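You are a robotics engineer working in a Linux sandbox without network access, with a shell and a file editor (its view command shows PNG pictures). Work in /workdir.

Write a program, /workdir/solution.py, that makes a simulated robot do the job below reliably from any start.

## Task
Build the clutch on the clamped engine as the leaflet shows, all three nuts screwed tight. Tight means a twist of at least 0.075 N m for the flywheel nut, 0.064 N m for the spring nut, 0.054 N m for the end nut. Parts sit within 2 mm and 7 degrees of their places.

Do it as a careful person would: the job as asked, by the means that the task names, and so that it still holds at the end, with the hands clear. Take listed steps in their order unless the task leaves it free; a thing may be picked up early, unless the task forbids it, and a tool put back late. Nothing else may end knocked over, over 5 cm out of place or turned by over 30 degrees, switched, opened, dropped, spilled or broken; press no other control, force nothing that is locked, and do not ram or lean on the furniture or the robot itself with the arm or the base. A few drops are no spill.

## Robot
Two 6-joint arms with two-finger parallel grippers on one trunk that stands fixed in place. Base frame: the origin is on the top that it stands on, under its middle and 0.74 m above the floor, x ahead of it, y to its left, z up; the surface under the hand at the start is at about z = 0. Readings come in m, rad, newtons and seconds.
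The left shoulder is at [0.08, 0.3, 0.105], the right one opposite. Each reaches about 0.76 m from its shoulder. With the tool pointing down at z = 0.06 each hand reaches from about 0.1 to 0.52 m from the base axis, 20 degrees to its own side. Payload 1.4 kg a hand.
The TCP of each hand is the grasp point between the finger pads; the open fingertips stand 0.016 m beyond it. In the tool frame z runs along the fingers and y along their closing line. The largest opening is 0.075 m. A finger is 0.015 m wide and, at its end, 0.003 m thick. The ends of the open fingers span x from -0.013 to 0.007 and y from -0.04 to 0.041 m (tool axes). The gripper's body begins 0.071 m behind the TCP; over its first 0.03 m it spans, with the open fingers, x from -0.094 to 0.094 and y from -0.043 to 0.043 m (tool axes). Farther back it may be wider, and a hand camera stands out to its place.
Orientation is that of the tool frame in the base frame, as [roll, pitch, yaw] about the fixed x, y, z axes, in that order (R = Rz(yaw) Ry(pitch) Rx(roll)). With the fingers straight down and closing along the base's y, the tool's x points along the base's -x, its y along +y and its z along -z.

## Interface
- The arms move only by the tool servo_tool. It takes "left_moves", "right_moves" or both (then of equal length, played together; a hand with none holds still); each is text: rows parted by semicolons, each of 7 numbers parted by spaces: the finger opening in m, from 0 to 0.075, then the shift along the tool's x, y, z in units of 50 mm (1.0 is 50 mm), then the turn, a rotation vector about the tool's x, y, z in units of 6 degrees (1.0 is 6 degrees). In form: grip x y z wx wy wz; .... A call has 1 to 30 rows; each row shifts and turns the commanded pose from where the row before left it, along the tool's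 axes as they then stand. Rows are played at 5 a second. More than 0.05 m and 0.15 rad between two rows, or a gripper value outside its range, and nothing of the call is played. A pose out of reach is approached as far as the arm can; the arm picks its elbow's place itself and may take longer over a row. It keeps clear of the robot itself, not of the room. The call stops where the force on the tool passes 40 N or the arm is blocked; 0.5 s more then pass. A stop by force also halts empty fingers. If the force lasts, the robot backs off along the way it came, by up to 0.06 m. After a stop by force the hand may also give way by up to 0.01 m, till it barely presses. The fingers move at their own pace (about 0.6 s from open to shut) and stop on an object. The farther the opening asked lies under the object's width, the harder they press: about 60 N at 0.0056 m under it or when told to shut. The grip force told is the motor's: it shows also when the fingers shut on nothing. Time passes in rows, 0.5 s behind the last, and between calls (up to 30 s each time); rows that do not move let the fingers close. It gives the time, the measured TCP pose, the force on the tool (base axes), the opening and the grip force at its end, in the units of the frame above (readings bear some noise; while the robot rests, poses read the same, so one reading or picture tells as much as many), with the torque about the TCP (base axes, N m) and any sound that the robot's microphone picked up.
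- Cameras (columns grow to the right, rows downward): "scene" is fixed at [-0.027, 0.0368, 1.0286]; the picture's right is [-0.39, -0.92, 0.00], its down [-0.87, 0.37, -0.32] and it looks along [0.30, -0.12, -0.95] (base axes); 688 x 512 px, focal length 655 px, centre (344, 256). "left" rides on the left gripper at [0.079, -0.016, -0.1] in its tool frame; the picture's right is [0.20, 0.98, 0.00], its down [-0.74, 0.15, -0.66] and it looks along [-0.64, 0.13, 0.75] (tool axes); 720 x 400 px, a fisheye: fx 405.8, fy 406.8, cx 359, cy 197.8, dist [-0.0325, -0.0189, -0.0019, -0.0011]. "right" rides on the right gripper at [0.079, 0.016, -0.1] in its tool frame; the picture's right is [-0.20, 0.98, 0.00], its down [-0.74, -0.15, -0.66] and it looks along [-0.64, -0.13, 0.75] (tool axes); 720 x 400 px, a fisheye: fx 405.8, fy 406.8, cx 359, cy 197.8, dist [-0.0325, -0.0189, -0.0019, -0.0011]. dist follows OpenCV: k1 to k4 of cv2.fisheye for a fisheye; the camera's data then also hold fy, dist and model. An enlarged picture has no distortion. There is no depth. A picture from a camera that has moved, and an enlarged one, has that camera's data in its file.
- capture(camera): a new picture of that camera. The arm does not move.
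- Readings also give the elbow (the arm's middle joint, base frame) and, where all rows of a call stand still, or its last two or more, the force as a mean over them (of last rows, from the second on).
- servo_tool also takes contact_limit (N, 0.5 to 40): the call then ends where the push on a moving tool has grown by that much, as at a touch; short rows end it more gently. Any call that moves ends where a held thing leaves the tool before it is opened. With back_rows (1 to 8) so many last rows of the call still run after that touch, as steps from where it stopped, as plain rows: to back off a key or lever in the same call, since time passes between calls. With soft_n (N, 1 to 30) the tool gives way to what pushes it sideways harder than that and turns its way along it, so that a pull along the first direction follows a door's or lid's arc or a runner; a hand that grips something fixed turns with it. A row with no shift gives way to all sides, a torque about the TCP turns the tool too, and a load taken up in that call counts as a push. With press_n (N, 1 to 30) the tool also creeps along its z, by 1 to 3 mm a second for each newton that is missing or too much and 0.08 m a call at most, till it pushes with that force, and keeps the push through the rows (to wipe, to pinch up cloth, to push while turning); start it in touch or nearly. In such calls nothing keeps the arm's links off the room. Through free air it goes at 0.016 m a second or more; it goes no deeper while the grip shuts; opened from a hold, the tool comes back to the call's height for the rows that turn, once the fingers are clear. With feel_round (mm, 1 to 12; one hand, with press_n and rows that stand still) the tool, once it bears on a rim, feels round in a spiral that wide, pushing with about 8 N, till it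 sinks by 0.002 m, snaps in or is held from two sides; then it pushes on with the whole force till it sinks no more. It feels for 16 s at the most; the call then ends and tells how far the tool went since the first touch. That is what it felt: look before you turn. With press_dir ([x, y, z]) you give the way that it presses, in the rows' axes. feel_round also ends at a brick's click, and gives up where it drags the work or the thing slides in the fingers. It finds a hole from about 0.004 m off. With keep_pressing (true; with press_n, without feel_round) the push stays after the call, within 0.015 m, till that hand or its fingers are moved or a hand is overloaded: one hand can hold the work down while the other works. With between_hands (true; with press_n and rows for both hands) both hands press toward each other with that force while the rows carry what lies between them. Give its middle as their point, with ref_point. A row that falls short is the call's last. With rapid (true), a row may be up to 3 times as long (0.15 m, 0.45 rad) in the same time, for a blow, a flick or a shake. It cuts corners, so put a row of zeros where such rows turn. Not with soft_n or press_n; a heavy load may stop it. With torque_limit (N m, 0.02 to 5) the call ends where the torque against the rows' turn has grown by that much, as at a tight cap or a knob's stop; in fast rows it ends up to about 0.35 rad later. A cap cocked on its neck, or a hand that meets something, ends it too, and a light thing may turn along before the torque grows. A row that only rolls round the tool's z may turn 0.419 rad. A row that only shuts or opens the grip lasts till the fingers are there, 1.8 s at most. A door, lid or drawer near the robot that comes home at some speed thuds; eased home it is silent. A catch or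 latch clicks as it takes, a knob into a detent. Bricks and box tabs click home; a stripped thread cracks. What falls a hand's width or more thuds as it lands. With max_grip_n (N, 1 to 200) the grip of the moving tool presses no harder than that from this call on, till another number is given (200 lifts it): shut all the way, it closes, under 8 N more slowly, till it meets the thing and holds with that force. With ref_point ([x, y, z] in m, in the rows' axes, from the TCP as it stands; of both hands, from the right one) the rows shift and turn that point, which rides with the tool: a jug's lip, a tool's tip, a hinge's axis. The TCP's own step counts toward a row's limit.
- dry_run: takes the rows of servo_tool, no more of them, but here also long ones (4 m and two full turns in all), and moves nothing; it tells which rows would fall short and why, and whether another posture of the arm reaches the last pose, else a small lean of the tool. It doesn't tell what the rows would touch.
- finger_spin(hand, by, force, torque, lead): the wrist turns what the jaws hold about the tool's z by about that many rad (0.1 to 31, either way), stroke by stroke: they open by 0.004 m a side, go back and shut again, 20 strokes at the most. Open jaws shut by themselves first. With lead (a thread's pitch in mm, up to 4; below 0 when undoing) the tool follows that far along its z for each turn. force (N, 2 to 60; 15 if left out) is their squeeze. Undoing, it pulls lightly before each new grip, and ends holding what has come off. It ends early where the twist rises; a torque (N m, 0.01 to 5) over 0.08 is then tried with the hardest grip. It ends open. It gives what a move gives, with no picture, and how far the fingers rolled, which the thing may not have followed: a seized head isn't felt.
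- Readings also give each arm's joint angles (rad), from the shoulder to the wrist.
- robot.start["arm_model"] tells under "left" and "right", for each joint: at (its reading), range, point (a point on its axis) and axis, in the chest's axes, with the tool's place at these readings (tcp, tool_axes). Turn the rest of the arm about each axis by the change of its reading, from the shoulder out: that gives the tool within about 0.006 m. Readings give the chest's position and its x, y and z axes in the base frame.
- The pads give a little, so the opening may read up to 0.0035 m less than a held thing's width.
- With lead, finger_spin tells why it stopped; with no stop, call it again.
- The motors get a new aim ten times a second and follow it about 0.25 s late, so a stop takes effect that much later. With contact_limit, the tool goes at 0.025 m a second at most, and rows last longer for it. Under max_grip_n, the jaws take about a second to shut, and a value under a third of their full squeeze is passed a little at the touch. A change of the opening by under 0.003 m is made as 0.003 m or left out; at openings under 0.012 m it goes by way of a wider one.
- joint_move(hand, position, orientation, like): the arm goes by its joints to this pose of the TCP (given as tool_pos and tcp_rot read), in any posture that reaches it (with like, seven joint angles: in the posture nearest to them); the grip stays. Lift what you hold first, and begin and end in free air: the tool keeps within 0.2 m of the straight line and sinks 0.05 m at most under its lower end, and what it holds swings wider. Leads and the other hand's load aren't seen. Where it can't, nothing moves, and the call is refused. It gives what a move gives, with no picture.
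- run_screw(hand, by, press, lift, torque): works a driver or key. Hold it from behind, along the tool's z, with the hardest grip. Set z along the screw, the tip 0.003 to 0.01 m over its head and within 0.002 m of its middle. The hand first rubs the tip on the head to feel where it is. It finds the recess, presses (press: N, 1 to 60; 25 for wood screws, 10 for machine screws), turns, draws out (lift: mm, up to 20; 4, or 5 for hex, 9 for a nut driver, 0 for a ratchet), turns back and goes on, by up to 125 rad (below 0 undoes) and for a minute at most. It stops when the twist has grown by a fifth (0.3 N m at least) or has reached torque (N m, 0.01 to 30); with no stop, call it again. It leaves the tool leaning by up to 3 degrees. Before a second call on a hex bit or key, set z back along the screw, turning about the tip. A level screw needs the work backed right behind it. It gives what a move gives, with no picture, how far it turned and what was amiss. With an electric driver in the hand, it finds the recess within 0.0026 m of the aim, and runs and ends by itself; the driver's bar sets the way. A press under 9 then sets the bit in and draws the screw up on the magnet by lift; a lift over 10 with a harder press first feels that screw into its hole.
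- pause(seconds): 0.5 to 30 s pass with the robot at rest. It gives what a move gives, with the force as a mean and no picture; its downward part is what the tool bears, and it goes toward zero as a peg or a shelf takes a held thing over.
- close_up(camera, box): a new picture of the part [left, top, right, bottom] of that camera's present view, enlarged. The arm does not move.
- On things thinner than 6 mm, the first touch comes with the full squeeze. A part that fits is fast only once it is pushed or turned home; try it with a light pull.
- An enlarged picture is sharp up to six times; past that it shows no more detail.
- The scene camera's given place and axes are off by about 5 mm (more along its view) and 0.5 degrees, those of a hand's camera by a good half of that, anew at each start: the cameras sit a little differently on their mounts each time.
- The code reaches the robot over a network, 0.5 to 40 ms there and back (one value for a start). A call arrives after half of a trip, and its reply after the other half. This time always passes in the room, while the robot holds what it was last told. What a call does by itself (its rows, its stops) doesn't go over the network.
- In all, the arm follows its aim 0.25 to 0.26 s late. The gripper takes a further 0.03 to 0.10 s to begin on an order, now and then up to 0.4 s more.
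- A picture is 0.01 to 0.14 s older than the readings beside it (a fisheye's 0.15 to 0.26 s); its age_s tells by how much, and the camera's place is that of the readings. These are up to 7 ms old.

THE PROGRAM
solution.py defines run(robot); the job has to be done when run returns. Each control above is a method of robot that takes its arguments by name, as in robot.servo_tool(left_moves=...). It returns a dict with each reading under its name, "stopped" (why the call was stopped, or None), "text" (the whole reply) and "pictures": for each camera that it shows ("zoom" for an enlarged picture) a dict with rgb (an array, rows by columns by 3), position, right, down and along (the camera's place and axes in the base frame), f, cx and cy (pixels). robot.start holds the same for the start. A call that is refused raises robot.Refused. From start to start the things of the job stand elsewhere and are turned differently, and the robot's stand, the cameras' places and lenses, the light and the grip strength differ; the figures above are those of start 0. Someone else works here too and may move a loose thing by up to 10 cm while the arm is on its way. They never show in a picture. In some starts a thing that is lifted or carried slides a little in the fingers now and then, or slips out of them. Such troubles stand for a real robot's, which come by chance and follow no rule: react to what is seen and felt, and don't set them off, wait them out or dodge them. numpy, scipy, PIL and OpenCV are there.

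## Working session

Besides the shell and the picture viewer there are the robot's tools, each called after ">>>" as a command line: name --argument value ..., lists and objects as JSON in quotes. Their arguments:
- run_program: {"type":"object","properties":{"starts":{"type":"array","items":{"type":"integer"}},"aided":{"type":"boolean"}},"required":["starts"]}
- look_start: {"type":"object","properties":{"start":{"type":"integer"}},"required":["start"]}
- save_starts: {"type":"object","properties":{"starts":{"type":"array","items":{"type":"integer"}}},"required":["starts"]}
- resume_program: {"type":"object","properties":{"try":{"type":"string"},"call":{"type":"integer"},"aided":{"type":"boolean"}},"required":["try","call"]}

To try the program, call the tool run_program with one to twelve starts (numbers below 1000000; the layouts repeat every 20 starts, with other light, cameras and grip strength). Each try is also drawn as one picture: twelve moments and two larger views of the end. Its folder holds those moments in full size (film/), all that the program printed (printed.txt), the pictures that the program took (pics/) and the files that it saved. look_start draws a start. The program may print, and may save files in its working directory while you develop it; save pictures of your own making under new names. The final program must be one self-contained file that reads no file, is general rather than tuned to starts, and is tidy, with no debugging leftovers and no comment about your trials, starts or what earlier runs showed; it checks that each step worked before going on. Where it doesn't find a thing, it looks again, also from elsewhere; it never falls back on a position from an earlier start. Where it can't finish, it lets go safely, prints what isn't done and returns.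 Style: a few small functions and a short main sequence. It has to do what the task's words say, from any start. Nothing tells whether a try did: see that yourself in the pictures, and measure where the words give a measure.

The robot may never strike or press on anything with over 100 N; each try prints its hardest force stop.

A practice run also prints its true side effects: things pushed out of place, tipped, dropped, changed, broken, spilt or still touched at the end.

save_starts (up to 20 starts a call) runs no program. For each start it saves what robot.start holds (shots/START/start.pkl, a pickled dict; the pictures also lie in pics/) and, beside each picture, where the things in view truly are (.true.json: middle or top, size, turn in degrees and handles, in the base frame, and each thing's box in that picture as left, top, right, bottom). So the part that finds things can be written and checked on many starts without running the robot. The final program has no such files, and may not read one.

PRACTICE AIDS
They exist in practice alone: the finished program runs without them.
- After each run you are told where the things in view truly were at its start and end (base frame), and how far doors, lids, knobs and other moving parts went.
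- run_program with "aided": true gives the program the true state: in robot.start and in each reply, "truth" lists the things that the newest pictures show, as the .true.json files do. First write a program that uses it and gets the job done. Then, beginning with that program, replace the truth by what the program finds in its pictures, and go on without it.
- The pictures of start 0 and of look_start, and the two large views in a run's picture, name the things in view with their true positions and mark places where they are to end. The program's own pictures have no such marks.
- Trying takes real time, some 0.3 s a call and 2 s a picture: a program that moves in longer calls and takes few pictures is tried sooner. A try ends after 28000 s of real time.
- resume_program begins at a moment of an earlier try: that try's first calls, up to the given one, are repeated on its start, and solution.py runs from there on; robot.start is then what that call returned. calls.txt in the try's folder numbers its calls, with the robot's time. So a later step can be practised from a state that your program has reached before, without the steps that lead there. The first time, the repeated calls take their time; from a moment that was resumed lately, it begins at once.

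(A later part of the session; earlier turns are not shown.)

```bash
cd /workdir && ls && cat build.sh && wc -l src/*.py old/*.py exp/dbg.py dev.py && cat src/geo.py src/view.py
```

```text
__pycache__
arm0.py
build.sh
cam.py
dev.py
exp
kin.py
mont.py
old
pics
py
runs
shots
solution.py
src
start0
v
#!/bin/bash
cd /workdir; cat src/geo.py src/view.py src/kin.py src/shapes.py src/arm.py src/bench.py $(ls src/job.py 2>/dev/null) exp/dbg.py "$@" > solution.py; ./py -m py_compile solution.py
  219 src/arm.py
  142 src/bench.py
   82 src/geo.py
  123 src/kin.py
  170 src/shapes.py
  257 src/view.py
   44 old/base2.py
  214 old/base3.py
   76 old/dev.py
   24 exp/dbg.py
   44 dev.py
 1395 total
import cv2
import numpy as np
from scipy.spatial.transform import Rotation

MM = 1e-3
DEG = np.pi / 180
EX, EY, EZ = np.eye(3)


# ---------------------------------------------------------------- rigid motions

def turn(vector):
    return cv2.Rodrigues(np.asarray(vector, float))[0]


def turn_vector(R):
    return Rotation.from_matrix(R).as_rotvec()


def pose(position=(0, 0, 0), R=None):
    T = np.eye(4)
    T[:3, 3] = position
    if R is not None:
        T[:3, :3] = R
    return T


def inverse(T):
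    return pose(-T[:3, :3].T @ T[:3, 3], T[:3, :3].T)


def apply(T, points):
    return np.asarray(points, float) @ T[:3, :3].T + T[:3, 3]


def twist(v):
    """The small motion with shift v[:3] and rotation vector v[3:]."""
    return pose(v[:3], turn(v[3:]))


def untwist(T):
    return np.r_[T[:3, 3], turn_vector(T[:3, :3])]


def unit(v):
    v = np.asarray(v, float)
    return v / np.maximum(np.linalg.norm(v, axis=-1, keepdims=True), 1e-12)


def orthonormal(M):
    U, _, V = np.linalg.svd(np.asarray(M, float))
    return U @ V


def turn_onto(a, b):
    """The shortest rotation that takes direction a to direction b."""
    axis = np.cross(a, b)
    return turn(unit(axis) * np.arctan2(np.linalg.norm(axis), np.dot(a, b)))


def wrap(angle, period=2 * np.pi):
    return (angle + period / 2) % period - period / 2


def heading(T):
    return np.arctan2(T[1, 0], T[0, 0])


def angle_between(a, b):
    return np.arctan2(np.linalg.norm(np.cross(a, b)), np.dot(a, b))


def upright(position, yaw=0.0):
    return pose(position, turn(EZ * yaw))


def turn_level(T, point):
    """The motion about an upright axis that moves the point sideways as T does."""
    R = turn(EZ * heading(T))
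    return pose((apply(T, point) - R @ point) * [1, 1, 0], R)


# ---------------------------------------------------------------- pictures and edge fitting

class View:
    """A picture with its lens; `pose` places the camera in the room."""

    BORDER = 40

    def __init__(self, picture):
        self.rgb = picture['rgb']
        axes = np.array([picture['right'], picture['down'], picture['along']], float)
        self.pose = pose(picture['position'], orthonormal(axes.T))
        self.focal = np.array([picture['f'], picture.get('fy', picture['f'])])
        self.centre = np.array([picture['cx'], picture['cy']])
        self.dist = picture['dist'] if picture.get('model') == 'fisheye' else None
        self.size = np.array(self.rgb.shape[1::-1])
        self.covers = []
        self._tones, self._directions = {}, {}

    def _bend(self, angle):
        return 1 + np.polyval(np.r_[self.dist[::-1], 0], angle ** 2)

    def pixels(self, X):
        """Pixels of points given in the camera's frame."""
        if self.dist is None:
            return X[..., :2] / np.maximum(X[..., 2:], 1e-3) * self.focal + self.centre
        angle = np.minimum(np.arctan2(np.linalg.norm(X[..., :2], axis=-1, keepdims=True), X[..., 2:]), 1.4)
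        return unit(X[..., :2]) * angle * self._bend(angle) * self.focal + self.centre

    def project(self, points):
        return self.pixels(apply(inverse(self.pose), points))

    def rays(self, pixels):
        m = (np.asarray(pixels, float) - self.centre) / self.focal
        if self.dist is None:
            local = unit(np.concatenate([m, np.ones_like(m[..., :1])], -1))
        else:
            bent = angle = np.linalg.norm(m, axis=-1, keepdims=True)
            for _ in range(6):
                angle = bent / self._bend(angle)
            local = np.concatenate([unit(m) * np.sin(angle), np.cos(angle)], -1)
        return local @ self.pose[:3, :3].T

    def at_height(self, pixels, z):
        rays = self.rays(pixels)
        return self.pose[:3, 3] + rays * (z - self.pose[2, 3]) / np.minimum(rays[..., 2:], -1e-3)

    def shows(self, pixels, margin=2):
        return np.all((pixels >= margin) & (pixels < self.size - 1 - margin), -1)

    def scale(self, point):
        """Pixels to the metre at a point."""
        return self.focal[0] / np.linalg.norm(point - self.pose[:3, 3])

    def tones(self, blur=0.8):
        """Log colours, in which an edge is as strong in shadow as in light."""
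        if blur not in self._tones:
            smooth = cv2.GaussianBlur(self.rgb.astype(np.float32), (0, 0), blur)
            self._tones[blur] = np.log(smooth + 25)
        return self._tones[blur]

    def hues(self, points):
        """Log ratios of red and blue to green where the points are seen."""
        tones = sample(self.tones(1.5), self.project(points))
        return tones[..., ::2] - tones[..., 1:2]

    def directions(self, stride, tint):
        """For each of twelve directions, how clearly the shrunk picture shows an edge that faces that way."""
        key = stride, tint.tobytes()
        if key not in self._directions:
            small = cv2.resize(self.tones(), None, fx=1 / stride, fy=1 / stride, interpolation=cv2.INTER_AREA)
            small = cv2.transform(cv2.GaussianBlur(small, (0, 0), 0.7), tint.T)
            gx, gy = (cv2.Sobel(small, cv2.CV_32F, *d) / 4 for d in ((1, 0), (0, 1)))
            xx, xy, yy = (gx * gx).sum(2), (gx * gy).sum(2), (gy * gy).sum(2)
            a = (np.arange(12, dtype=np.float32) * np.pi / 12)[:, None, None]
            across = xx * np.cos(a) ** 2 + xy * np.sin(2 * a) + yy * np.sin(a) ** 2
            maps = np.maximum(across - 3 * (xx + yy - across), 0) / (xx + yy + 0.012)
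            self._directions[key] = np.pad(maps, [(0, 0)] + [(self.BORDER, self.BORDER + 2)] * 2)
        return self._directions[key]


def sample(image, pixels):
    flat = np.asarray(pixels, np.float32).reshape(-1, 2)
    rows = -(-len(flat) // 4096)
    grid = np.resize(flat, (rows * 4096, 2)).reshape(rows, 4096, 2) if rows > 1 else flat[None]
    values = cv2.remap(image, grid, None, cv2.INTER_LINEAR, borderMode=cv2.BORDER_REPLICATE)
    return values.reshape((-1,) + image.shape[2:])[:len(flat)].reshape(np.shape(pixels)[:-1] + image.shape[2:])


class Shape:
    """The edges and the solid body of a rigid thing, built from sizes in millimetres."""

    def __init__(self, spacing=1.0):
        self.spacing = spacing
        self.lines, self.walls, self.wires, self.solids = [], [], [], []
        self.tint, self.roughness = np.eye(3), 0.04

    def _count(self, length):
        return max(3, int(length / self.spacing))

    def line(self, a, b, frame=np.eye(4)):
        a, b = np.array(a, float), np.array(b, float)
        n = self._count(np.linalg.norm(b - a))
        points = a + (np.arange(n)[:, None] + 0.5) / n * (b - a)
        self.lines.append((apply(frame, points * MM), np.tile(frame[:3, :3] @ unit(b - a), (n, 1))))

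    def rim(self, radius, z, frame=np.eye(4)):
        n = max(12, self._count(2 * np.pi * radius))
        a = (np.arange(n) + 0.5) * 2 * np.pi / n
        points = np.c_[radius * np.cos(a), radius * np.sin(a), np.full(n, z)]
        tangents = np.c_[-np.sin(a), np.cos(a), np.zeros(n)]
        self.lines.append((apply(frame, points * MM), tangents @ frame[:3, :3].T))

    def polygon(self, corners, z, frame=np.eye(4), trim=0.0):
        for a, b in zip(corners, np.roll(corners, -1, 0)):
            cut = unit(np.subtract(b, a)) * trim
            self.line([*(a + cut), z], [*(b - cut), z], frame)

    def wall(self, r0, z0, r1, z1, frame=np.eye(4)):
        """The outline of a cylinder or cone, which depends on the eye."""
        n = self._count(abs(z1 - z0))
        s = (np.arange(n) + 0.5) / n
        self.walls.append((frame, (r0 + s * (r1 - r0)) * MM, (z0 + s * (z1 - z0)) * MM, (r1 - r0) / (z1 - z0)))

    def hoop(self, radius, z, wire):
        """A ring of round wire; of a shape with hoops, only the outline against the background counts."""
        self.rim(radius, z)
        self.wires.append((*self.lines.pop(), wire * MM))

    def round_solid(self, r0, z0, r1, z1, bore=0.0, frame=np.eye(4)):
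        def inside(points):
            x, y, z = np.moveaxis(apply(inverse(frame), points), -1, 0) / MM
            r = np.hypot(x, y)
            return (z > z0 + 0.1) & (z < z1 - 0.1) & (r < r0 + (r1 - r0) * (z - z0) / (z1 - z0) - 0.1) & (r >= bore)
        self.solids.append(inside)

    def box_solid(self, low, high):
        low, high = (np.array(low) + 0.1) * MM, (np.array(high) - 0.1) * MM
        self.solids.append(lambda points: np.all((points > low) & (points < high), -1))

    def drum(self, r0, z0, r1, z1, bore=0.0, frame=np.eye(4), rims=(True, True)):
        for shown, radius, z in zip(rims, (r0, r1), (z0, z1)):
            if shown:
                self.rim(radius, z, frame)
        self.wall(r0, z0, r1, z1, frame)
        self.round_solid(r0, z0, r1, z1, bore, frame)

    def middle(self):
        return self.edges(EX)[0].mean(0)

    def edges(self, eye):
        """Edge points and their directions for an eye, all in the thing's own frame."""
        found = list(self.lines)
        for frame, r, z, slope in self.walls:
            e = apply(inverse(frame), eye)
            spread = np.arccos(np.clip((r[0] + slope * (e[2] - z[0])) / max(np.hypot(*e[:2]), 1e-6), -1, 1))
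            for a in np.arctan2(e[1], e[0]) + np.array([-spread, spread]):
                along = frame[:3, :3] @ unit([slope * np.cos(a), slope * np.sin(a), 1])
                found.append((apply(frame, np.c_[r * np.cos(a), r * np.sin(a), z]), np.tile(along, (len(r), 1))))
        for points, tangents, wire in self.wires:
            found += [(points + side * wire * unit(np.cross(tangents, eye - points)), tangents) for side in (-1, 1)]
        return np.concatenate([f[0] for f in found]), np.concatenate([f[1] for f in found])

    def hides(self, points, eye):
        steps = np.r_[0.4, 0.8, np.arange(1.5, 20, 1.2), np.arange(20, 110, 3.0)] * MM
        steps = np.r_[steps, -steps] if self.wires else steps
        along = points[:, None] + unit(eye - points)[:, None] * steps[:, None]
        hidden = np.zeros(len(points), bool)
        for inside in self.solids:
            hidden |= inside(along).any(1)
        return hidden


def visible_edges(view, shape, T, covers=(), most=1000):
    """The edges of a shape at pose T that the view shows; covers are (shape, pose) pairs in the way."""
    eye = apply(inverse(T), view.pose[:3, 3])
    points, tangents = shape.edges(eye)
    keep = np.flatnonzero(view.shows(view.project(apply(T, points))))
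    keep = keep[np.linspace(0, len(keep) - 1, min(most, len(keep))).astype(int)]
    keep = keep[~shape.hides(points[keep], eye)]
    for cover, U in [*view.covers, *covers]:
        keep = keep[~cover.hides(apply(inverse(U) @ T, points[keep]), apply(inverse(U), view.pose[:3, 3]))]
    return points[keep], tangents[keep]


def edge_normals(view, T, points, tangents):
    pixels = view.project(apply(T, points))
    along = unit(view.project(apply(T, points + tangents * 1e-5)) - pixels)
    return pixels, along[:, ::-1] * [1, -1]


def edge_peaks(view, pixels, normals, reach, tint=np.eye(3), most=3):
    """Offsets along the normals, and strengths, of the strongest colour steps within reach."""
    offsets = np.arange(-reach - 2, reach + 3)
    line = pixels[:, None] + normals[:, None] * offsets[:, None]
    aside = (normals[:, ::-1] * [-1, 1])[:, None]
    profile = sum(sample(view.tones(), line + aside * s) for s in (-2, -1, 0, 1, 2)) @ tint / 5
    step = np.linalg.norm(profile[:, 2:] - profile[:, :-2], axis=-1)
    before, here, after = step[:, :-2], step[:, 1:-1], step[:, 2:]
    peak = np.where((here > before) & (here >= after), here, 0)
    exact = offsets[2:-2] + (before - after) / np.minimum(2 * (before - 2 * here + after), -1e-6)
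    best = np.argsort(-peak, 1)[:, :most]
    strength = np.take_along_axis(peak, best, 1)
    return np.where(strength > 0, np.take_along_axis(exact, best, 1), 0), np.clip((strength - 0.04) / 0.25, 0, 1)


def best_shift(view, shape, T, reach, covers=(), grain=None):
    """The picture shift, up to `reach` metres, that lays a shape's edges best on the picture's, and its score."""
    scale = view.scale(T[:3, 3])
    stride = max(1, round((grain or max(reach / 14, 0.2 * MM)) * scale))
    points, tangents = visible_edges(view, shape, T, covers, most=130)
    if len(points) < 12:
        return np.zeros(2), 0.0
    pixels, normals = edge_normals(view, T, points, tangents)
    maps, r = view.directions(stride, shape.tint), min(int(reach * scale / stride) + 1, View.BORDER)
    kinds = np.round(np.arctan2(normals[:, 1], normals[:, 0]) / np.pi * len(maps)).astype(int) % len(maps)
    corners = np.round((pixels + 0.5) / stride - 0.5).astype(int) + View.BORDER - r
    score = sum(maps[k, y:y + 2 * r + 1, x:x + 2 * r + 1] for k, (x, y) in zip(kinds, corners)) / len(points)
    return (np.array(np.unravel_index(score.argmax(), score.shape))[::-1] - r) * stride, float(score.max())


def fit_pose(view, shape, guess, doubt, search=0.0, covers=(), pivot=np.eye(4)):
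    """Refine the pose of a shape on its edges in a picture, after a search as far as `search` round the guess.

    `doubt` holds the standard errors of the guess, as shifts and turns of the pivot frame.
    Returns the pose and the share of the visible edges that the picture confirms.
    """
    def placed(s):
        return guess @ pivot @ twist(s * doubt) @ inverse(pivot)

    def slopes(points):
        pixels = view.project(apply(placed(state), points))
        return np.stack([(view.project(apply(placed(state + 1e-3 * d), points)) - pixels) / 1e-3 for d in np.eye(6)], -1)

    state = np.zeros(6)
    if search:
        J = slopes(shape.middle()[None])[0]
        state = J.T @ np.linalg.solve(J @ J.T + np.eye(2), best_shift(view, shape, guess, search, covers)[0])
    scale = view.scale(guess[:3, 3])
    fine = max(0.7, shape.roughness * MM * scale)
    first = min(max(0.7 * MM, search / 8) * scale + 3, 14)
    for width in (max(int(w), round(4 * fine)) for w in (first, first / 1.5, first / 2.5, 0)):
        points, tangents = visible_edges(view, shape, placed(state), covers, most=600)
        if len(points) < 12:
            return guess, 0.0
        pixels, normals = edge_normals(view, placed(state), points, tangents)
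        offsets, strength = edge_peaks(view, pixels, normals, width, shape.tint)
        J = np.einsum('ni,nij->nj', normals, slopes(points))
        change = np.zeros(6)
        for sigma in np.geomspace(width / 1.7, max(fine, width / 5), 8):
            weight = strength * np.exp(-0.5 * ((offsets - (J @ change)[:, None]) / sigma) ** 2)
            weight /= (weight.sum(1, keepdims=True) + 0.15) * (2 * sigma) ** 2
            change = np.linalg.solve((J.T * weight.sum(1)) @ J + np.eye(6), J.T @ (weight * offsets).sum(1) - state)
        state = state + change
    close = np.abs(offsets - (J @ change)[:, None]) < 1.85 * fine
    return placed(state), float(np.minimum((strength * close).max(1) * 3, 1).mean())
```

```bash
cd /workdir && cat src/kin.py src/shapes.py src/arm.py
```

```text
# ---------------------------------------------------------------- the arm's geometry

JOINTS = [0, 1, 3, 4, 5, 6]
DOWN = np.diag([-1.0, 1.0, -1.0])
FINGERTIP = 16 * MM
FINGER_BACK = ([-70, -46, -40, -34, 9, 16], [-94, -94, -65, -55, -13, -6])
FINGER_THICKNESS = ([-70, -55, -13, 16], [23, 23, 7, 3])


class Chain:
    """The six joints of one arm."""

    def __init__(self, model, chest):
        self.rest = np.array(model['at'])[JOINTS]
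        self.limits = np.array(model['range'])[JOINTS]
        self.points = np.array(model['point'])[JOINTS] + chest
        self.axes = unit(np.array(model['axis'])[JOINTS])
        self.tool = pose(np.add(model['tcp'], chest), orthonormal(np.array(model['tool_axes']).T))
        self.cross = np.array([np.cross(np.eye(3), axis) for axis in self.axes])

    def links(self, q):
        """How each link has moved from the rest posture."""
        angle = (np.asarray(q) - self.rest)[..., None, None]
        R = np.eye(3) + np.sin(angle) * self.cross + (1 - np.cos(angle)) * (self.cross @ self.cross)
        T = np.zeros(R.shape[:-2] + (4, 4))
        T[..., :3, :3] = R
        T[..., :3, 3] = self.points - (R @ self.points[..., None])[..., 0]
        T[..., 3, 3] = 1
        for i in range(1, 6):
            T[..., i, :, :] = T[..., i - 1, :, :] @ T[..., i, :, :]
        return T

    def forward(self, q):
        return self.links(q)[..., 5, :, :] @ self.tool

    def joints(self, q):
        """Places and directions of the joint axes, and the tool's pose."""
        L = self.links(q)
        places = (L[..., :3, :3] @ self.points[..., None])[..., 0] + L[..., :3, 3]
        return places, (L[..., :3, :3] @ self.axes[..., None])[..., 0], L[..., 5, :, :] @ self.tool

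    def solve(self, T, seed=None):
        """Joint angles for a tool pose, which may lie outside the limits; None if out of reach."""
        if seed is None:
            out = T[:3, 3] - 0.15 * T[:3, 2] - self.points[0]
            base, side = np.arctan2(out[1], out[0]), self.axes[0, 2]
            roll = side * wrap(base - np.arctan2(-T[1, 0] + T[0, 1] * -1, T[1, 1] - T[0, 0]))
            seed = np.r_[side * base, self.rest[1:5], np.clip(roll, -2.5, 2.5)]
        q = np.array(seed, float)
        for _ in range(30):
            places, axes, at = self.joints(q)
            error = np.r_[T[:3, 3] - at[:3, 3], 0.2 * cv2.Rodrigues(T[:3, :3] @ at[:3, :3].T)[0][:, 0]]
            if np.linalg.norm(error) < 1e-5:
                return q
            J = np.r_[np.cross(axes, at[:3, 3] - places).T, 0.2 * axes.T]
            step = np.linalg.solve(J.T @ J + 1e-5 * np.eye(6), J.T @ error)
            q += step * min(1, 0.5 / np.abs(step).max())
        return None

    def slack(self, q):
        """How far a posture is from the nearest joint limit or from a stretched elbow."""
        if q is None:
            return -1.0
        return min((q - self.limits[:, 0]).min(), (self.limits[:, 1] - q).min(), q[2] - 0.35)

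    def loads(self, q):
        """Gravity's torque on each joint, from rough link masses."""
        places, axes, T = self.joints(q)
        centres = [(places[1] + places[2]) / 2, (places[2] + places[3]) / 2, places[4], apply(T, [-0.044, 0, -0.1])]
        torque = np.zeros(6)
        for centre, mass, link in zip(centres, (1.5, 1.0, 0.7, 1.0), (1, 2, 3, 5)):
            torque[:link + 1] += (np.cross(centre - places, -9.81 * mass * EZ) * axes).sum(1)[:link + 1]
        return torque

    def balls(self, q, hand):
        """Centres and radii of balls that cover the arm and the given balls of its hand."""
        places, axes, T = self.joints(np.atleast_2d(q))
        elbow, wrist = places[:, 2], places[:, 3]
        arm = [elbow, elbow + 0.035 * unit(elbow - wrist), (elbow + wrist) / 2, wrist, places[:, 4] - 0.025 * axes[:, 4] * self.axes[0, 2]]
        centres = np.einsum('nij,kj->nki', T[:, :3, :3], hand[:, :3]) + T[:, None, :3, 3]
        return np.concatenate([np.stack(arm, 1), centres], 1), np.r_[0.06, 0.055, 0.04, 0.04, 0.045, hand[:, 3]]


def hand_balls(opening):
    """Rows of x, y, z and radius, in the tool's frame, that cover the fingers, gripper and camera."""
    balls = [(86, 17, -109, 19), (50, 10, -114, 10), (15, 5, -119, 10), (-44, 0, -105, 32), (-44, 0, -140, 32),
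             (-44, 0, -175, 32), (-83, 0, -100, 18)]
    balls += [(x, y, -74, 14) for x in (-82, -56, -30, -4) for y in (-32, -11, 11, 32)]
    for z in (14.5, 11, 7, 2, -4, -11, -19, -28, -38, -50, -62):
        back, radius = np.interp(z, *FINGER_BACK), np.interp(z, *FINGER_THICKNESS) / 2
        for x in np.linspace(back + radius, 7 - radius, int((7 - back) / (2 * radius + 1.5)) + 1):
            balls += [(x, side * (opening / MM / 2 + radius), z, radius) for side in (-1, 1)]
    return np.array(balls) * MM


def block(T, low, high):
    """An obstacle: the box from low to high, in millimetres, in frame T."""
    low, high = np.array(low) * MM, np.array(high) * MM
    return 'block', inverse(T @ pose((low + high) / 2)), (high - low) / 2


def column(T, radius, z0, z1):
    """An obstacle: a cylinder about the z axis of frame T, in millimetres."""
    return 'column', inverse(T @ pose(EZ * (z0 + z1) / 2 * MM)), np.array([radius, (z1 - z0) / 2]) * MM


def clearance(obstacles, centres, radii):
    """The smallest gap between the balls (last axis but one of centres) and the obstacles."""
    gap = np.full(centres.shape[:-1], np.inf)
    for kind, into, half in obstacles:
        local = np.abs(apply(into, centres))
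        if kind == 'column':
            local = np.stack([np.hypot(local[..., 0], local[..., 1]), local[..., 2]], -1)
        beyond = local - half
        gap = np.minimum(gap, np.linalg.norm(np.maximum(beyond, 0), axis=-1) + np.minimum(beyond.max(-1), 0))
    return (gap - radii).min(-1)


def leaning_hand(position, yaw, lean=0.0):
    """A hand pose with the camera looking along yaw and the fingers leaning that way from straight down."""
    return pose(position, turn(EZ * yaw) @ turn(-EY * lean) @ DOWN)


# ---------------------------------------------------------------- the things of the job (sizes in millimetres)

NOSE, TIP, PIN_CIRCLE = 83.3, 144.9, 10.45


def rectangle(x0, x1, y0, y1):
    return np.array([[x0, y0], [x1, y0], [x1, y1], [x0, y1]], float)


def engine_shape(covered=NOSE):
    """The engine about its shaft, with the cylinder toward x; parts hide the shaft up to `covered`."""
    s = Shape(2.0)
    s.polygon(rectangle(-39.6, 61.5, -57.6, 57.6), 8, trim=6)
    s.box_solid([-40, -58, 0], [62, 58, 8])
    for side in (-1, 1):
        for x in (-29.5, 52.5):
            s.rim(3.56, 8, pose([x * MM, side * 48 * MM, 0]))
        post = rectangle(-15.8, -2.2, side * 15.1, side * 29.5)
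        s.polygon(post, 58, trim=1)
        for x, y in post:
            s.line([x, y, 11], [x, y, 57])
        s.box_solid([*post.min(0), 8], [*post.max(0), 58])
    cylinder = pose(EZ * 37.3 * MM, turn(EY * np.pi / 2))
    s.drum(14.5, 19, 14.5, 55.8, rims=(False, True))
    s.round_solid(14, 0, 17, 41, frame=cylinder)
    s.round_solid(23.8, 40.8, 23.8, 72, frame=cylinder)
    s.rim(23.8, 72, cylinder)
    s.rim(23.8, 40.8, cylinder)
    s.box_solid([8, -16, 59], [28, 16, 74])
    s.spacing = 1.0
    s.drum(12, 55.8, 10.4, NOSE, rims=(False, True))
    s.rim(8.35, NOSE)
    if covered < TIP - 4:
        s.drum(2.5, max(covered + 1, 94), 2.5, TIP - 1.5, rims=(False, False))
    s.rim(1.66, TIP)
    return s


def finger_shape(opening):
    """The outlines of the wide open fingers, as their camera sees them."""
    s = Shape()
    outlines = [(0.6, (6.5, 2.7, 13), (6.6, 6.92, -11)), (1.2, (6.6, 8.18, -15), (6.9, 20.4, -45)),
                (0.6, (3, 0.28, 16), (-5, 0.47, 16)), (1.2, (-9.6, -0.15, 10), (-32.9, 1.0, -16)),
                (0.15, (5.15, 1.0, 16.15), (5.15, 2.4, 16.15))]
    for s.spacing, *ends in outlines:
        for side in (-1, 1):
            s.line(*[(x, side * (y + opening / MM / 2), z) for x, y, z in ends])
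    return s


class Fingers:
    """The body of the gripper at some opening, as a cover that hides edges."""

    def __init__(self, opening):
        self.half = opening / MM / 2 + 0.4

    def hides(self, points, eye):
        along = (points[:, None] + (eye - points)[:, None] * np.linspace(0.003, 0.9, 110)[:, None] ** 1.5) / MM
        x, y, z = along[..., 0], np.abs(along[..., 1]) - self.half, along[..., 2]
        finger = (z < 17) & (y > -0.4) & (y < np.interp(z, *FINGER_THICKNESS) + 1) & (x > np.interp(z, *FINGER_BACK) - 1)
        return ((x < 8.5) & (finger | (z < -56) & (y < 25))).any(1)


def hexagon(radius):
    return radius * np.c_[np.cos(np.arange(6) * np.pi / 3), np.sin(np.arange(6) * np.pi / 3)]


def add_hex(s, radius, z0, z1):
    corners = hexagon(radius)
    for z in (z0, z1):
        s.polygon(corners, z, trim=0.4)
    for x, y in corners:
        s.line([x, y, z0 + 0.3], [x, y, z1 - 0.3])
    s.round_solid(0.87 * radius, z0, 0.87 * radius, z1)


def ring_shape(radius, height, bore, foot_radius=None, hole=None):
    s = Shape(0.5)
    s.drum(foot_radius or radius, 0, radius, height, bore)
    s.rim(bore, height)
    for side in (-1, 1) if hole else ():
        s.rim(hole, height, pose(EX * side * PIN_CIRCLE * MM))
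    return s


def collet_shape():
    s = Shape(0.4)
    s.drum(7, 0, 7, 2)
    s.drum(5.5, 2, 4.9, 8.2, 3.65, rims=(False, True))
    s.rim(3.65, 8.2)
    return s


def flywheel_shape():
    s = ring_shape(17.4, 8, 3.8)
    s.spacing = 0.2
    for side in (-1, 1):
        s.drum(1.1, 8.5, 1.1, 15.5, frame=pose(EX * side * PIN_CIRCLE * MM), rims=(False, False))
    return s


def flywheel_nut_shape():
    s = Shape(0.5)
    add_hex(s, 6.93, 0, 6.5)
    s.drum(5.97, 6.5, 5.97, 17.2, rims=(False, True))
    s.rim(2.8, 17.4)
    s.rim(2.8, 0)
    return s


def spring_shape():
    s = Shape(0.5)
    s.hoop(7.8, 1.1, 1.15)
    s.hoop(7.8, 9.45, 1.15)
    s.wall(8.9, 2, 8.9, 8.6)
    s.round_solid(8.7, 1, 8.7, 9.6, 7.1)
    s.tint, s.roughness = np.array([[0.4, 0.4], [-0.4, 0], [0, -0.4]]), 0.16
    return s


def bell_shape():
    s = Shape(0.8)
    s.drum(16, 0, 16, 8.95)
    s.round_solid(16, 8.95, 12.57, 12.05)
    s.drum(12.57, 12.05, 12.57, 26.55)
    s.drum(12.57, 26.55, 11.2, 28.05, rims=(False, True))
    s.spacing = 0.4
    add_hex(s, 6.8, 28.05, 42)
    s.rim(2.72, 42)
    return s


def pinion_shape(teeth, radius, root, flank):
    s = Shape(0.3)
    s.polygon(hexagon(7.18), 7.1, trim=0.4)
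    s.round_solid(root, 0, root, 7.1, 6.2)
    s.spacing = 0.7
    for tooth in np.arange(teeth) + 1 / 3:
        for side in (-1, 1):
            a, b = (tooth + side * np.array([flank, 0.13])) * 2 * np.pi / teeth
            s.line([root * np.cos(a), root * np.sin(a), 7.1], [radius * np.cos(b), radius * np.sin(b), 7.1])
    return s


class Part:
    """A clutch part. Its frame lies in the middle of its foot, with x through a pin, a hole or a hex corner.

    It is gripped on the diameter `girth`, with the fingertips `tips` over its foot; its foot ends up at
    the height `seat`; it looks the same after a turn by `period`.
    """

    def __init__(self, name, shape, radius, height, girth, tips, seat, period=0):
        self.name, self.shape, self.period = name, shape, period * DEG
        self.radius, self.height, self.girth, self.tips, self.seat = np.array([radius, height, girth, tips, seat]) * MM


COLLET = Part('brass collet', collet_shape(), 7, 8, 14, -1, 83.8)
FLYWHEEL = Part('blue flywheel', flywheel_shape(), 18, 16, 35, 2, 85.9, 180)
FLYWHEEL_NUT = Part('flywheel nut', flywheel_nut_shape(), 7, 18, 12, 10, 94, 60)
PLATE = Part('pressure plate', ring_shape(13.6, 2.6, 7.3, hole=1.84), 13.6, 3, 27, -1, 94, 180)
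SHOE = Part('yellow clutch shoe', ring_shape(13.65, 4.6, 7.3, hole=1.77), 13.7, 5, 27, 0, 97, 180)
SPRING = Part('clutch spring', spring_shape(), 9, 11, 18, 2, 102)
SPRING_NUT = Part('spring nut', ring_shape(9.56, 7.85, 3.35, 9.72), 10, 8, 19.5, 1, 113)
BELL = Part('two-speed clutch bell', bell_shape(), 16, 42, 32, 2, 95, 60)
LARGE_PINION = Part('large pinion', pinion_shape(24, 12.67, 10.6, 0.44), 12.7, 7, 25, 0.5, 123, 60)
SMALL_PINION = Part('small pinion', pinion_shape(18, 10.38, 8.46, 0.38), 10.4, 7, 21, 0.5, 130, 60)
END_NUT = Part('end nut', ring_shape(7.15, 9.8, 3.35, 7.4), 7.5, 10, 14.5, 2, 137)
PARTS = [COLLET, FLYWHEEL, FLYWHEEL_NUT, PLATE, SHOE, SPRING, SPRING_NUT, BELL, LARGE_PINION, SMALL_PINION, END_NUT]


# ---------------------------------------------------------------- moving and looking

class Trouble(Exception):
    """A step did not work."""


class Arm:
    """An arm whose poses are given in the room: it learns how its readings differ from the truth."""

    # joint offsets, joint give per N m, shift and turn of the foot, shift and turn of the tool
    USUAL = np.r_[np.zeros(6), 7e-4, 5e-4, 8e-3, 8e-3, 0, 0, 2 * MM, -0.35 * DEG, -0.6 * DEG, np.zeros(7)]
    SPREAD = np.r_[np.array([0.7, 0.7, 1, 3, 1.5, 2.5]) * DEG, 7e-4, 1e-3, 3e-3, 6e-3, 30 * MM, 30 * MM, 4 * MM,
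                   0.35 * DEG, 0.35 * DEG, 4 * DEG, [1.5 * MM] * 3, [0.3 * DEG] * 3]

    def __init__(self, robot, side):
        self.robot, self.side = robot, side
        self.chain = Chain(robot.start['arm_model'][side], np.array(robot.start['chest position']))
        self.errors, self.covariance = self.USUAL.copy(), np.diag(self.SPREAD ** 2)
        self.stand, self.correction = np.eye(4), np.eye(4)
        self.take(robot.start)
        self.mount = inverse(self.reading) @ View(robot.start['pictures'][side]).pose
        self.lens = View(robot.start['pictures'][side])
        self.command, self.opening = self.reading, 0.075
        self.load = np.zeros((0, 4))

    def take(self, reply):
        angles = Rotation.from_euler('xyz', reply[self.side + '_tcp_rot'])
        self.reading = pose(reply[self.side + '_tool_pos'], angles.as_matrix())
        joints = np.array(reply[self.side + '_joint angles'])[JOINTS]
        solved = self.chain.solve(self.reading, joints)
        self.q = joints if solved is None else solved
        self.width = reply[self.side + '_grip_width']
        self.force = np.array(reply.get(self.side + '_mean force', reply[self.side + '_wrist_force']))
        self.reply = reply
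        return reply

    def _parts(self, q, errors):
        give = np.r_[0, errors[6:10], 0] * self.chain.loads(q)
        return self.stand @ twist(errors[10:16]), errors[:6] + give, twist(errors[16:])

    def modelled(self, q, errors=None):
        foot, bend, tool = self._parts(q, self.errors if errors is None else errors)
        return foot @ self.chain.forward(q + bend) @ tool

    @property
    def base(self):
        return self._parts(self.q, self.errors)[0]

    @property
    def pose(self):
        return self.correction @ self.modelled(self.q)

    def posture(self, T, seed=None):
        """The joint readings at which the hand truly has pose T, or None."""
        foot, _, tool = self._parts(self.q, self.errors)
        q = self.chain.solve(inverse(self.correction @ foot) @ T @ inverse(tool), seed)
        return None if q is None else q - self._parts(q, self.errors)[1]

    def _slopes(self):
        back = inverse(self.modelled(self.q))
        return np.array([untwist(back @ self.modelled(self.q, self.errors + s)) / s.sum() for s in np.diag(self.SPREAD * 1e-3)]).T

    def learn(self, seen):
        """Update the error model with a hand pose that was measured against the engine."""
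        J, noise = self._slopes(), np.diag(np.r_[[0.8 * MM] * 3, [0.25 * DEG] * 3] ** 2)
        gain = self.covariance @ J.T @ np.linalg.inv(J @ self.covariance @ J.T + noise)
        self.errors = self.errors + gain @ untwist(inverse(self.modelled(self.q)) @ seen)
        self.covariance = self.covariance - gain @ J @ self.covariance

    def doubt(self):
        """Standard errors of the hand's pose, in its own axes."""
        J = self._slopes()
        return np.sqrt(np.diag(J @ self.covariance @ J.T) + np.r_[[1.2 * MM] * 3, [0.35 * DEG] * 3] ** 2)

    def play(self, commands, **options):
        """Send commanded poses as rows; returns why the arm stopped, or None."""
        for first in range(0, len(commands), 30):
            rows = []
            for T in commands[first:first + 30]:
                step = untwist(inverse(self.command) @ T) / np.r_[[0.05] * 3, [6 * DEG] * 3]
                rows.append(f'{self.opening:.4f} ' + ' '.join(f'{x:.6f}' for x in step))
                self.command = T
            reply = self.take(self.robot.servo_tool(**{self.side + '_moves': '; '.join(rows)}, **options))
            if reply['stopped'] or 'out of reach' in reply['text'] or 'press_n' in options:
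                self.command = self.reading
                return reply['stopped'] or ('out of reach' if 'out of reach' in reply['text'] else None)
        return None

    def nudge(self, T):
        """Move the hand a little, to pose T, with a fading wiggle that frees the joints of their friction."""
        goal = self.posture(T, self.q)
        if self.chain.slack(goal) < -0.02:
            raise Trouble('a pose is out of reach')
        wiggle = np.array([1, 1, -1, 1.5, 1.5, 1.5]) * 0.005
        self.play([self.chain.forward(goal + wiggle * (-0.7) ** k) for k in range(4)] + [self.chain.forward(goal)])
        self.command = self.reading

    def shift(self, command, step=15 * MM, swing=0.1, rest=0, **options):
        """Move the commanded pose along a straight line."""
        change = untwist(inverse(self.command) @ command)
        n = int(max(np.linalg.norm(change[:3]) / step, np.linalg.norm(change[3:]) / swing)) + 1
        return self.play([self.command @ twist(change * (i + 1) / n) for i in range(n)] + [command] * rest, **options)

    def glide(self, T, **options):
        """Move the hand along a straight line to pose T in the room."""
        q = self.posture(T, self.q)
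        if self.chain.slack(q) < -0.02:
            raise Trouble('a pose is out of reach')
        return self.shift(self.chain.forward(q), **options)

    def grip(self, opening, **options):
        self.opening = float(np.clip(opening, 0, 0.075))
        self.play([self.command] * 3, **options)

    def gaps(self, postures, obstacles, opening=None, load=None):
        """The arm's clearance from the obstacles and from itself in each posture."""
        postures = np.atleast_2d(postures)
        foot, bend, _ = self._parts(postures[len(postures) // 2], self.errors)
        opening = max(self.opening, self.width) if opening is None else opening
        centres, radii = self.chain.balls(postures + bend, np.r_[hand_balls(opening), self.load if load is None else load])
        places = self.chain.joints(postures + bend)[0]
        own = places[:, 1, None] + (places[:, 2] - places[:, 1])[:, None] * np.linspace(0, 0.8, 8)[:, None]
        own = np.concatenate([own, places[:, :1], places[:, :1] - 0.03 * EZ], 1)
        apart = np.linalg.norm(centres[:, 5:, None] - own[:, None], axis=-1).min(2) - radii[5:] - 0.042
        return np.minimum(clearance(obstacles, apply(self.correction @ foot, centres), radii), apart.min(1))

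    def route(self, goal, obstacles, margin):
        """Postures that lead clear of everything from here to the goal, or None."""
        start = self.q
        low, high = self.chain.limits.T + [[0.04, 0.04, 0.35, 0.04, 0.04, 0.04], [-0.04] * 6]
        ends = self.chain.forward(np.array([start, goal]))[:, :3, 3]
        end_gaps = self.gaps([start, goal], obstacles) - 1 * MM

        def clear(*stops):
            path = np.concatenate([np.linspace(a, b, int(np.abs(b - a).sum() / 0.04) + 2) for a, b in zip(stops, stops[1:])])
            away = np.linalg.norm(self.chain.forward(path)[:, None, :3, 3] - ends, axis=-1)
            need = np.minimum(margin, (end_gaps + 0.15 * np.maximum(away - 0.03, 0)).min(1))
            return all(np.all(self.gaps(path[k::4], obstacles) >= need[k::4]) for k in (0, 2, 1, 3) if k < len(path))

        def raised(q, height):
            top = self.chain.solve(pose(EZ * min(height, 0.03)) @ self.chain.forward(q), q)
            top = q if self.chain.slack(top) < 0.02 else top
            return [top, np.clip(top + np.array([0, -1, -3, 1.5, 0, 0]) * max(height - 0.03, 0), low, high)]

        def shortened(stops):
            for i in range(len(stops)):
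                for j in range(len(stops) - 1, i + 1, -1):
                    if clear(stops[i], stops[j]):
                        del stops[i + 1:j]
                        break
            return stops

        if clear(start, goal):
            return [start, goal]
        trees = [[[q]] for q in (start, goal)]
        chance = np.random.default_rng(0)
        for trial in range(600):
            mine, other = trees[trial % 2], trees[1 - trial % 2]
            if trial < 8:
                branch = mine[0] + raised(mine[0][0], (0.03, 0.07, 0.12, 0.17)[trial // 2])
            else:
                aim = np.clip(chance.normal(start + chance.random() * (goal - start) + [0, -0.2, -0.4, 0, 0, 0], 0.5), low, high)
                near = min(mine, key=lambda way: np.abs(way[-1] - aim).sum())
                branch = near + [near[-1] + (aim - near[-1]) * chance.choice([0.15, 0.4, 1])]
            if not clear(*branch[0 if trial < 8 else -2:]):
                continue
            mine.append(branch)
            for way in sorted(other, key=lambda way: np.abs(way[-1] - branch[-1]).sum())[:3]:
                if clear(branch[-1], way[-1]):
                    return shortened((branch + way[::-1])[::-1 if trial % 2 else 1])
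        return None

    def travel(self, T, obstacles, margin=15 * MM):
        """Take the hand to pose T round the obstacles."""
        for _ in range(3):
            goal = self.posture(T)
            stops = self.route(goal, obstacles, margin) if self.chain.slack(goal) >= 0 else None
            if stops is None:
                raise Trouble('there is no free way to a pose')
            stops[0] = self.chain.solve(self.command, self.q)
            path = [q for a, b in zip(stops, stops[1:]) if np.abs(b - a).max() > 1e-4
                    for q in np.linspace(a, b, int(np.abs(b - a) @ [1.5, 1.3, 1.3, 1, 1, 0.9] / 0.125) + 2)[1:]]
            if self.play(list(self.chain.forward(np.array(path + [goal])))) is None:
                self.command = self.command @ twist(0.3 * untwist(inverse(self.command) @ self.reading))
                return
        raise Trouble('the arm was stopped on its way')

    def picture(self, box=None):
        """A picture by the hand's camera, or an enlarged part of it."""
        if box is None:
            view = View(self.robot.capture(camera=self.side)['pictures'][self.side])
        else:
            view = View(self.robot.close_up(camera=self.side, box=[int(x) for x in box])['pictures']['zoom'])
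        view.pose = self.pose @ self.mount
        view.covers = [(Fingers(self.width), self.pose)]
        return view

    def look(self, points, margin):
        """An enlarged picture of the points and a margin round them."""
        self.lens.pose = self.pose @ self.mount
        points = np.atleast_2d(points)
        pixels = self.lens.project(points)
        half = np.clip(np.ptp(pixels, axis=0).max() / 2 + margin * self.lens.scale(points.mean(0)), 60, self.lens.size[1] / 2)
        middle = np.clip((pixels.min(0) + pixels.max(0)) / 2, half, self.lens.size - half)
        return self.picture(np.r_[middle - half, middle + half])

    def find_mount(self):
        """Measure where the camera sits on the hand by the outlines of the open fingers."""
        view = self.look(apply(self.pose, [[0, 0.045, 0.02], [0, -0.045, 0.02], [0, 0.05, -0.04], [0, -0.05, -0.04]]), 0.01)
        view.pose, view.covers = self.mount, []
        doubt = np.r_[2.5 * MM, 2.5 * MM, 4 * MM, [0.25 * DEG] * 3]
        U, _ = fit_pose(view, finger_shape(self.width), np.eye(4), doubt, 7 * MM, pivot=self.mount)
        U, quality = fit_pose(view, finger_shape(self.width), U, doubt, pivot=inverse(U) @ self.mount)
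        note('mount', quality, untwist(inverse(self.mount) @ U @ self.mount) / U6)  #dbg
        if quality > 0.7:
            self.mount = inverse(U) @ self.mount
        return quality > 0.7
```

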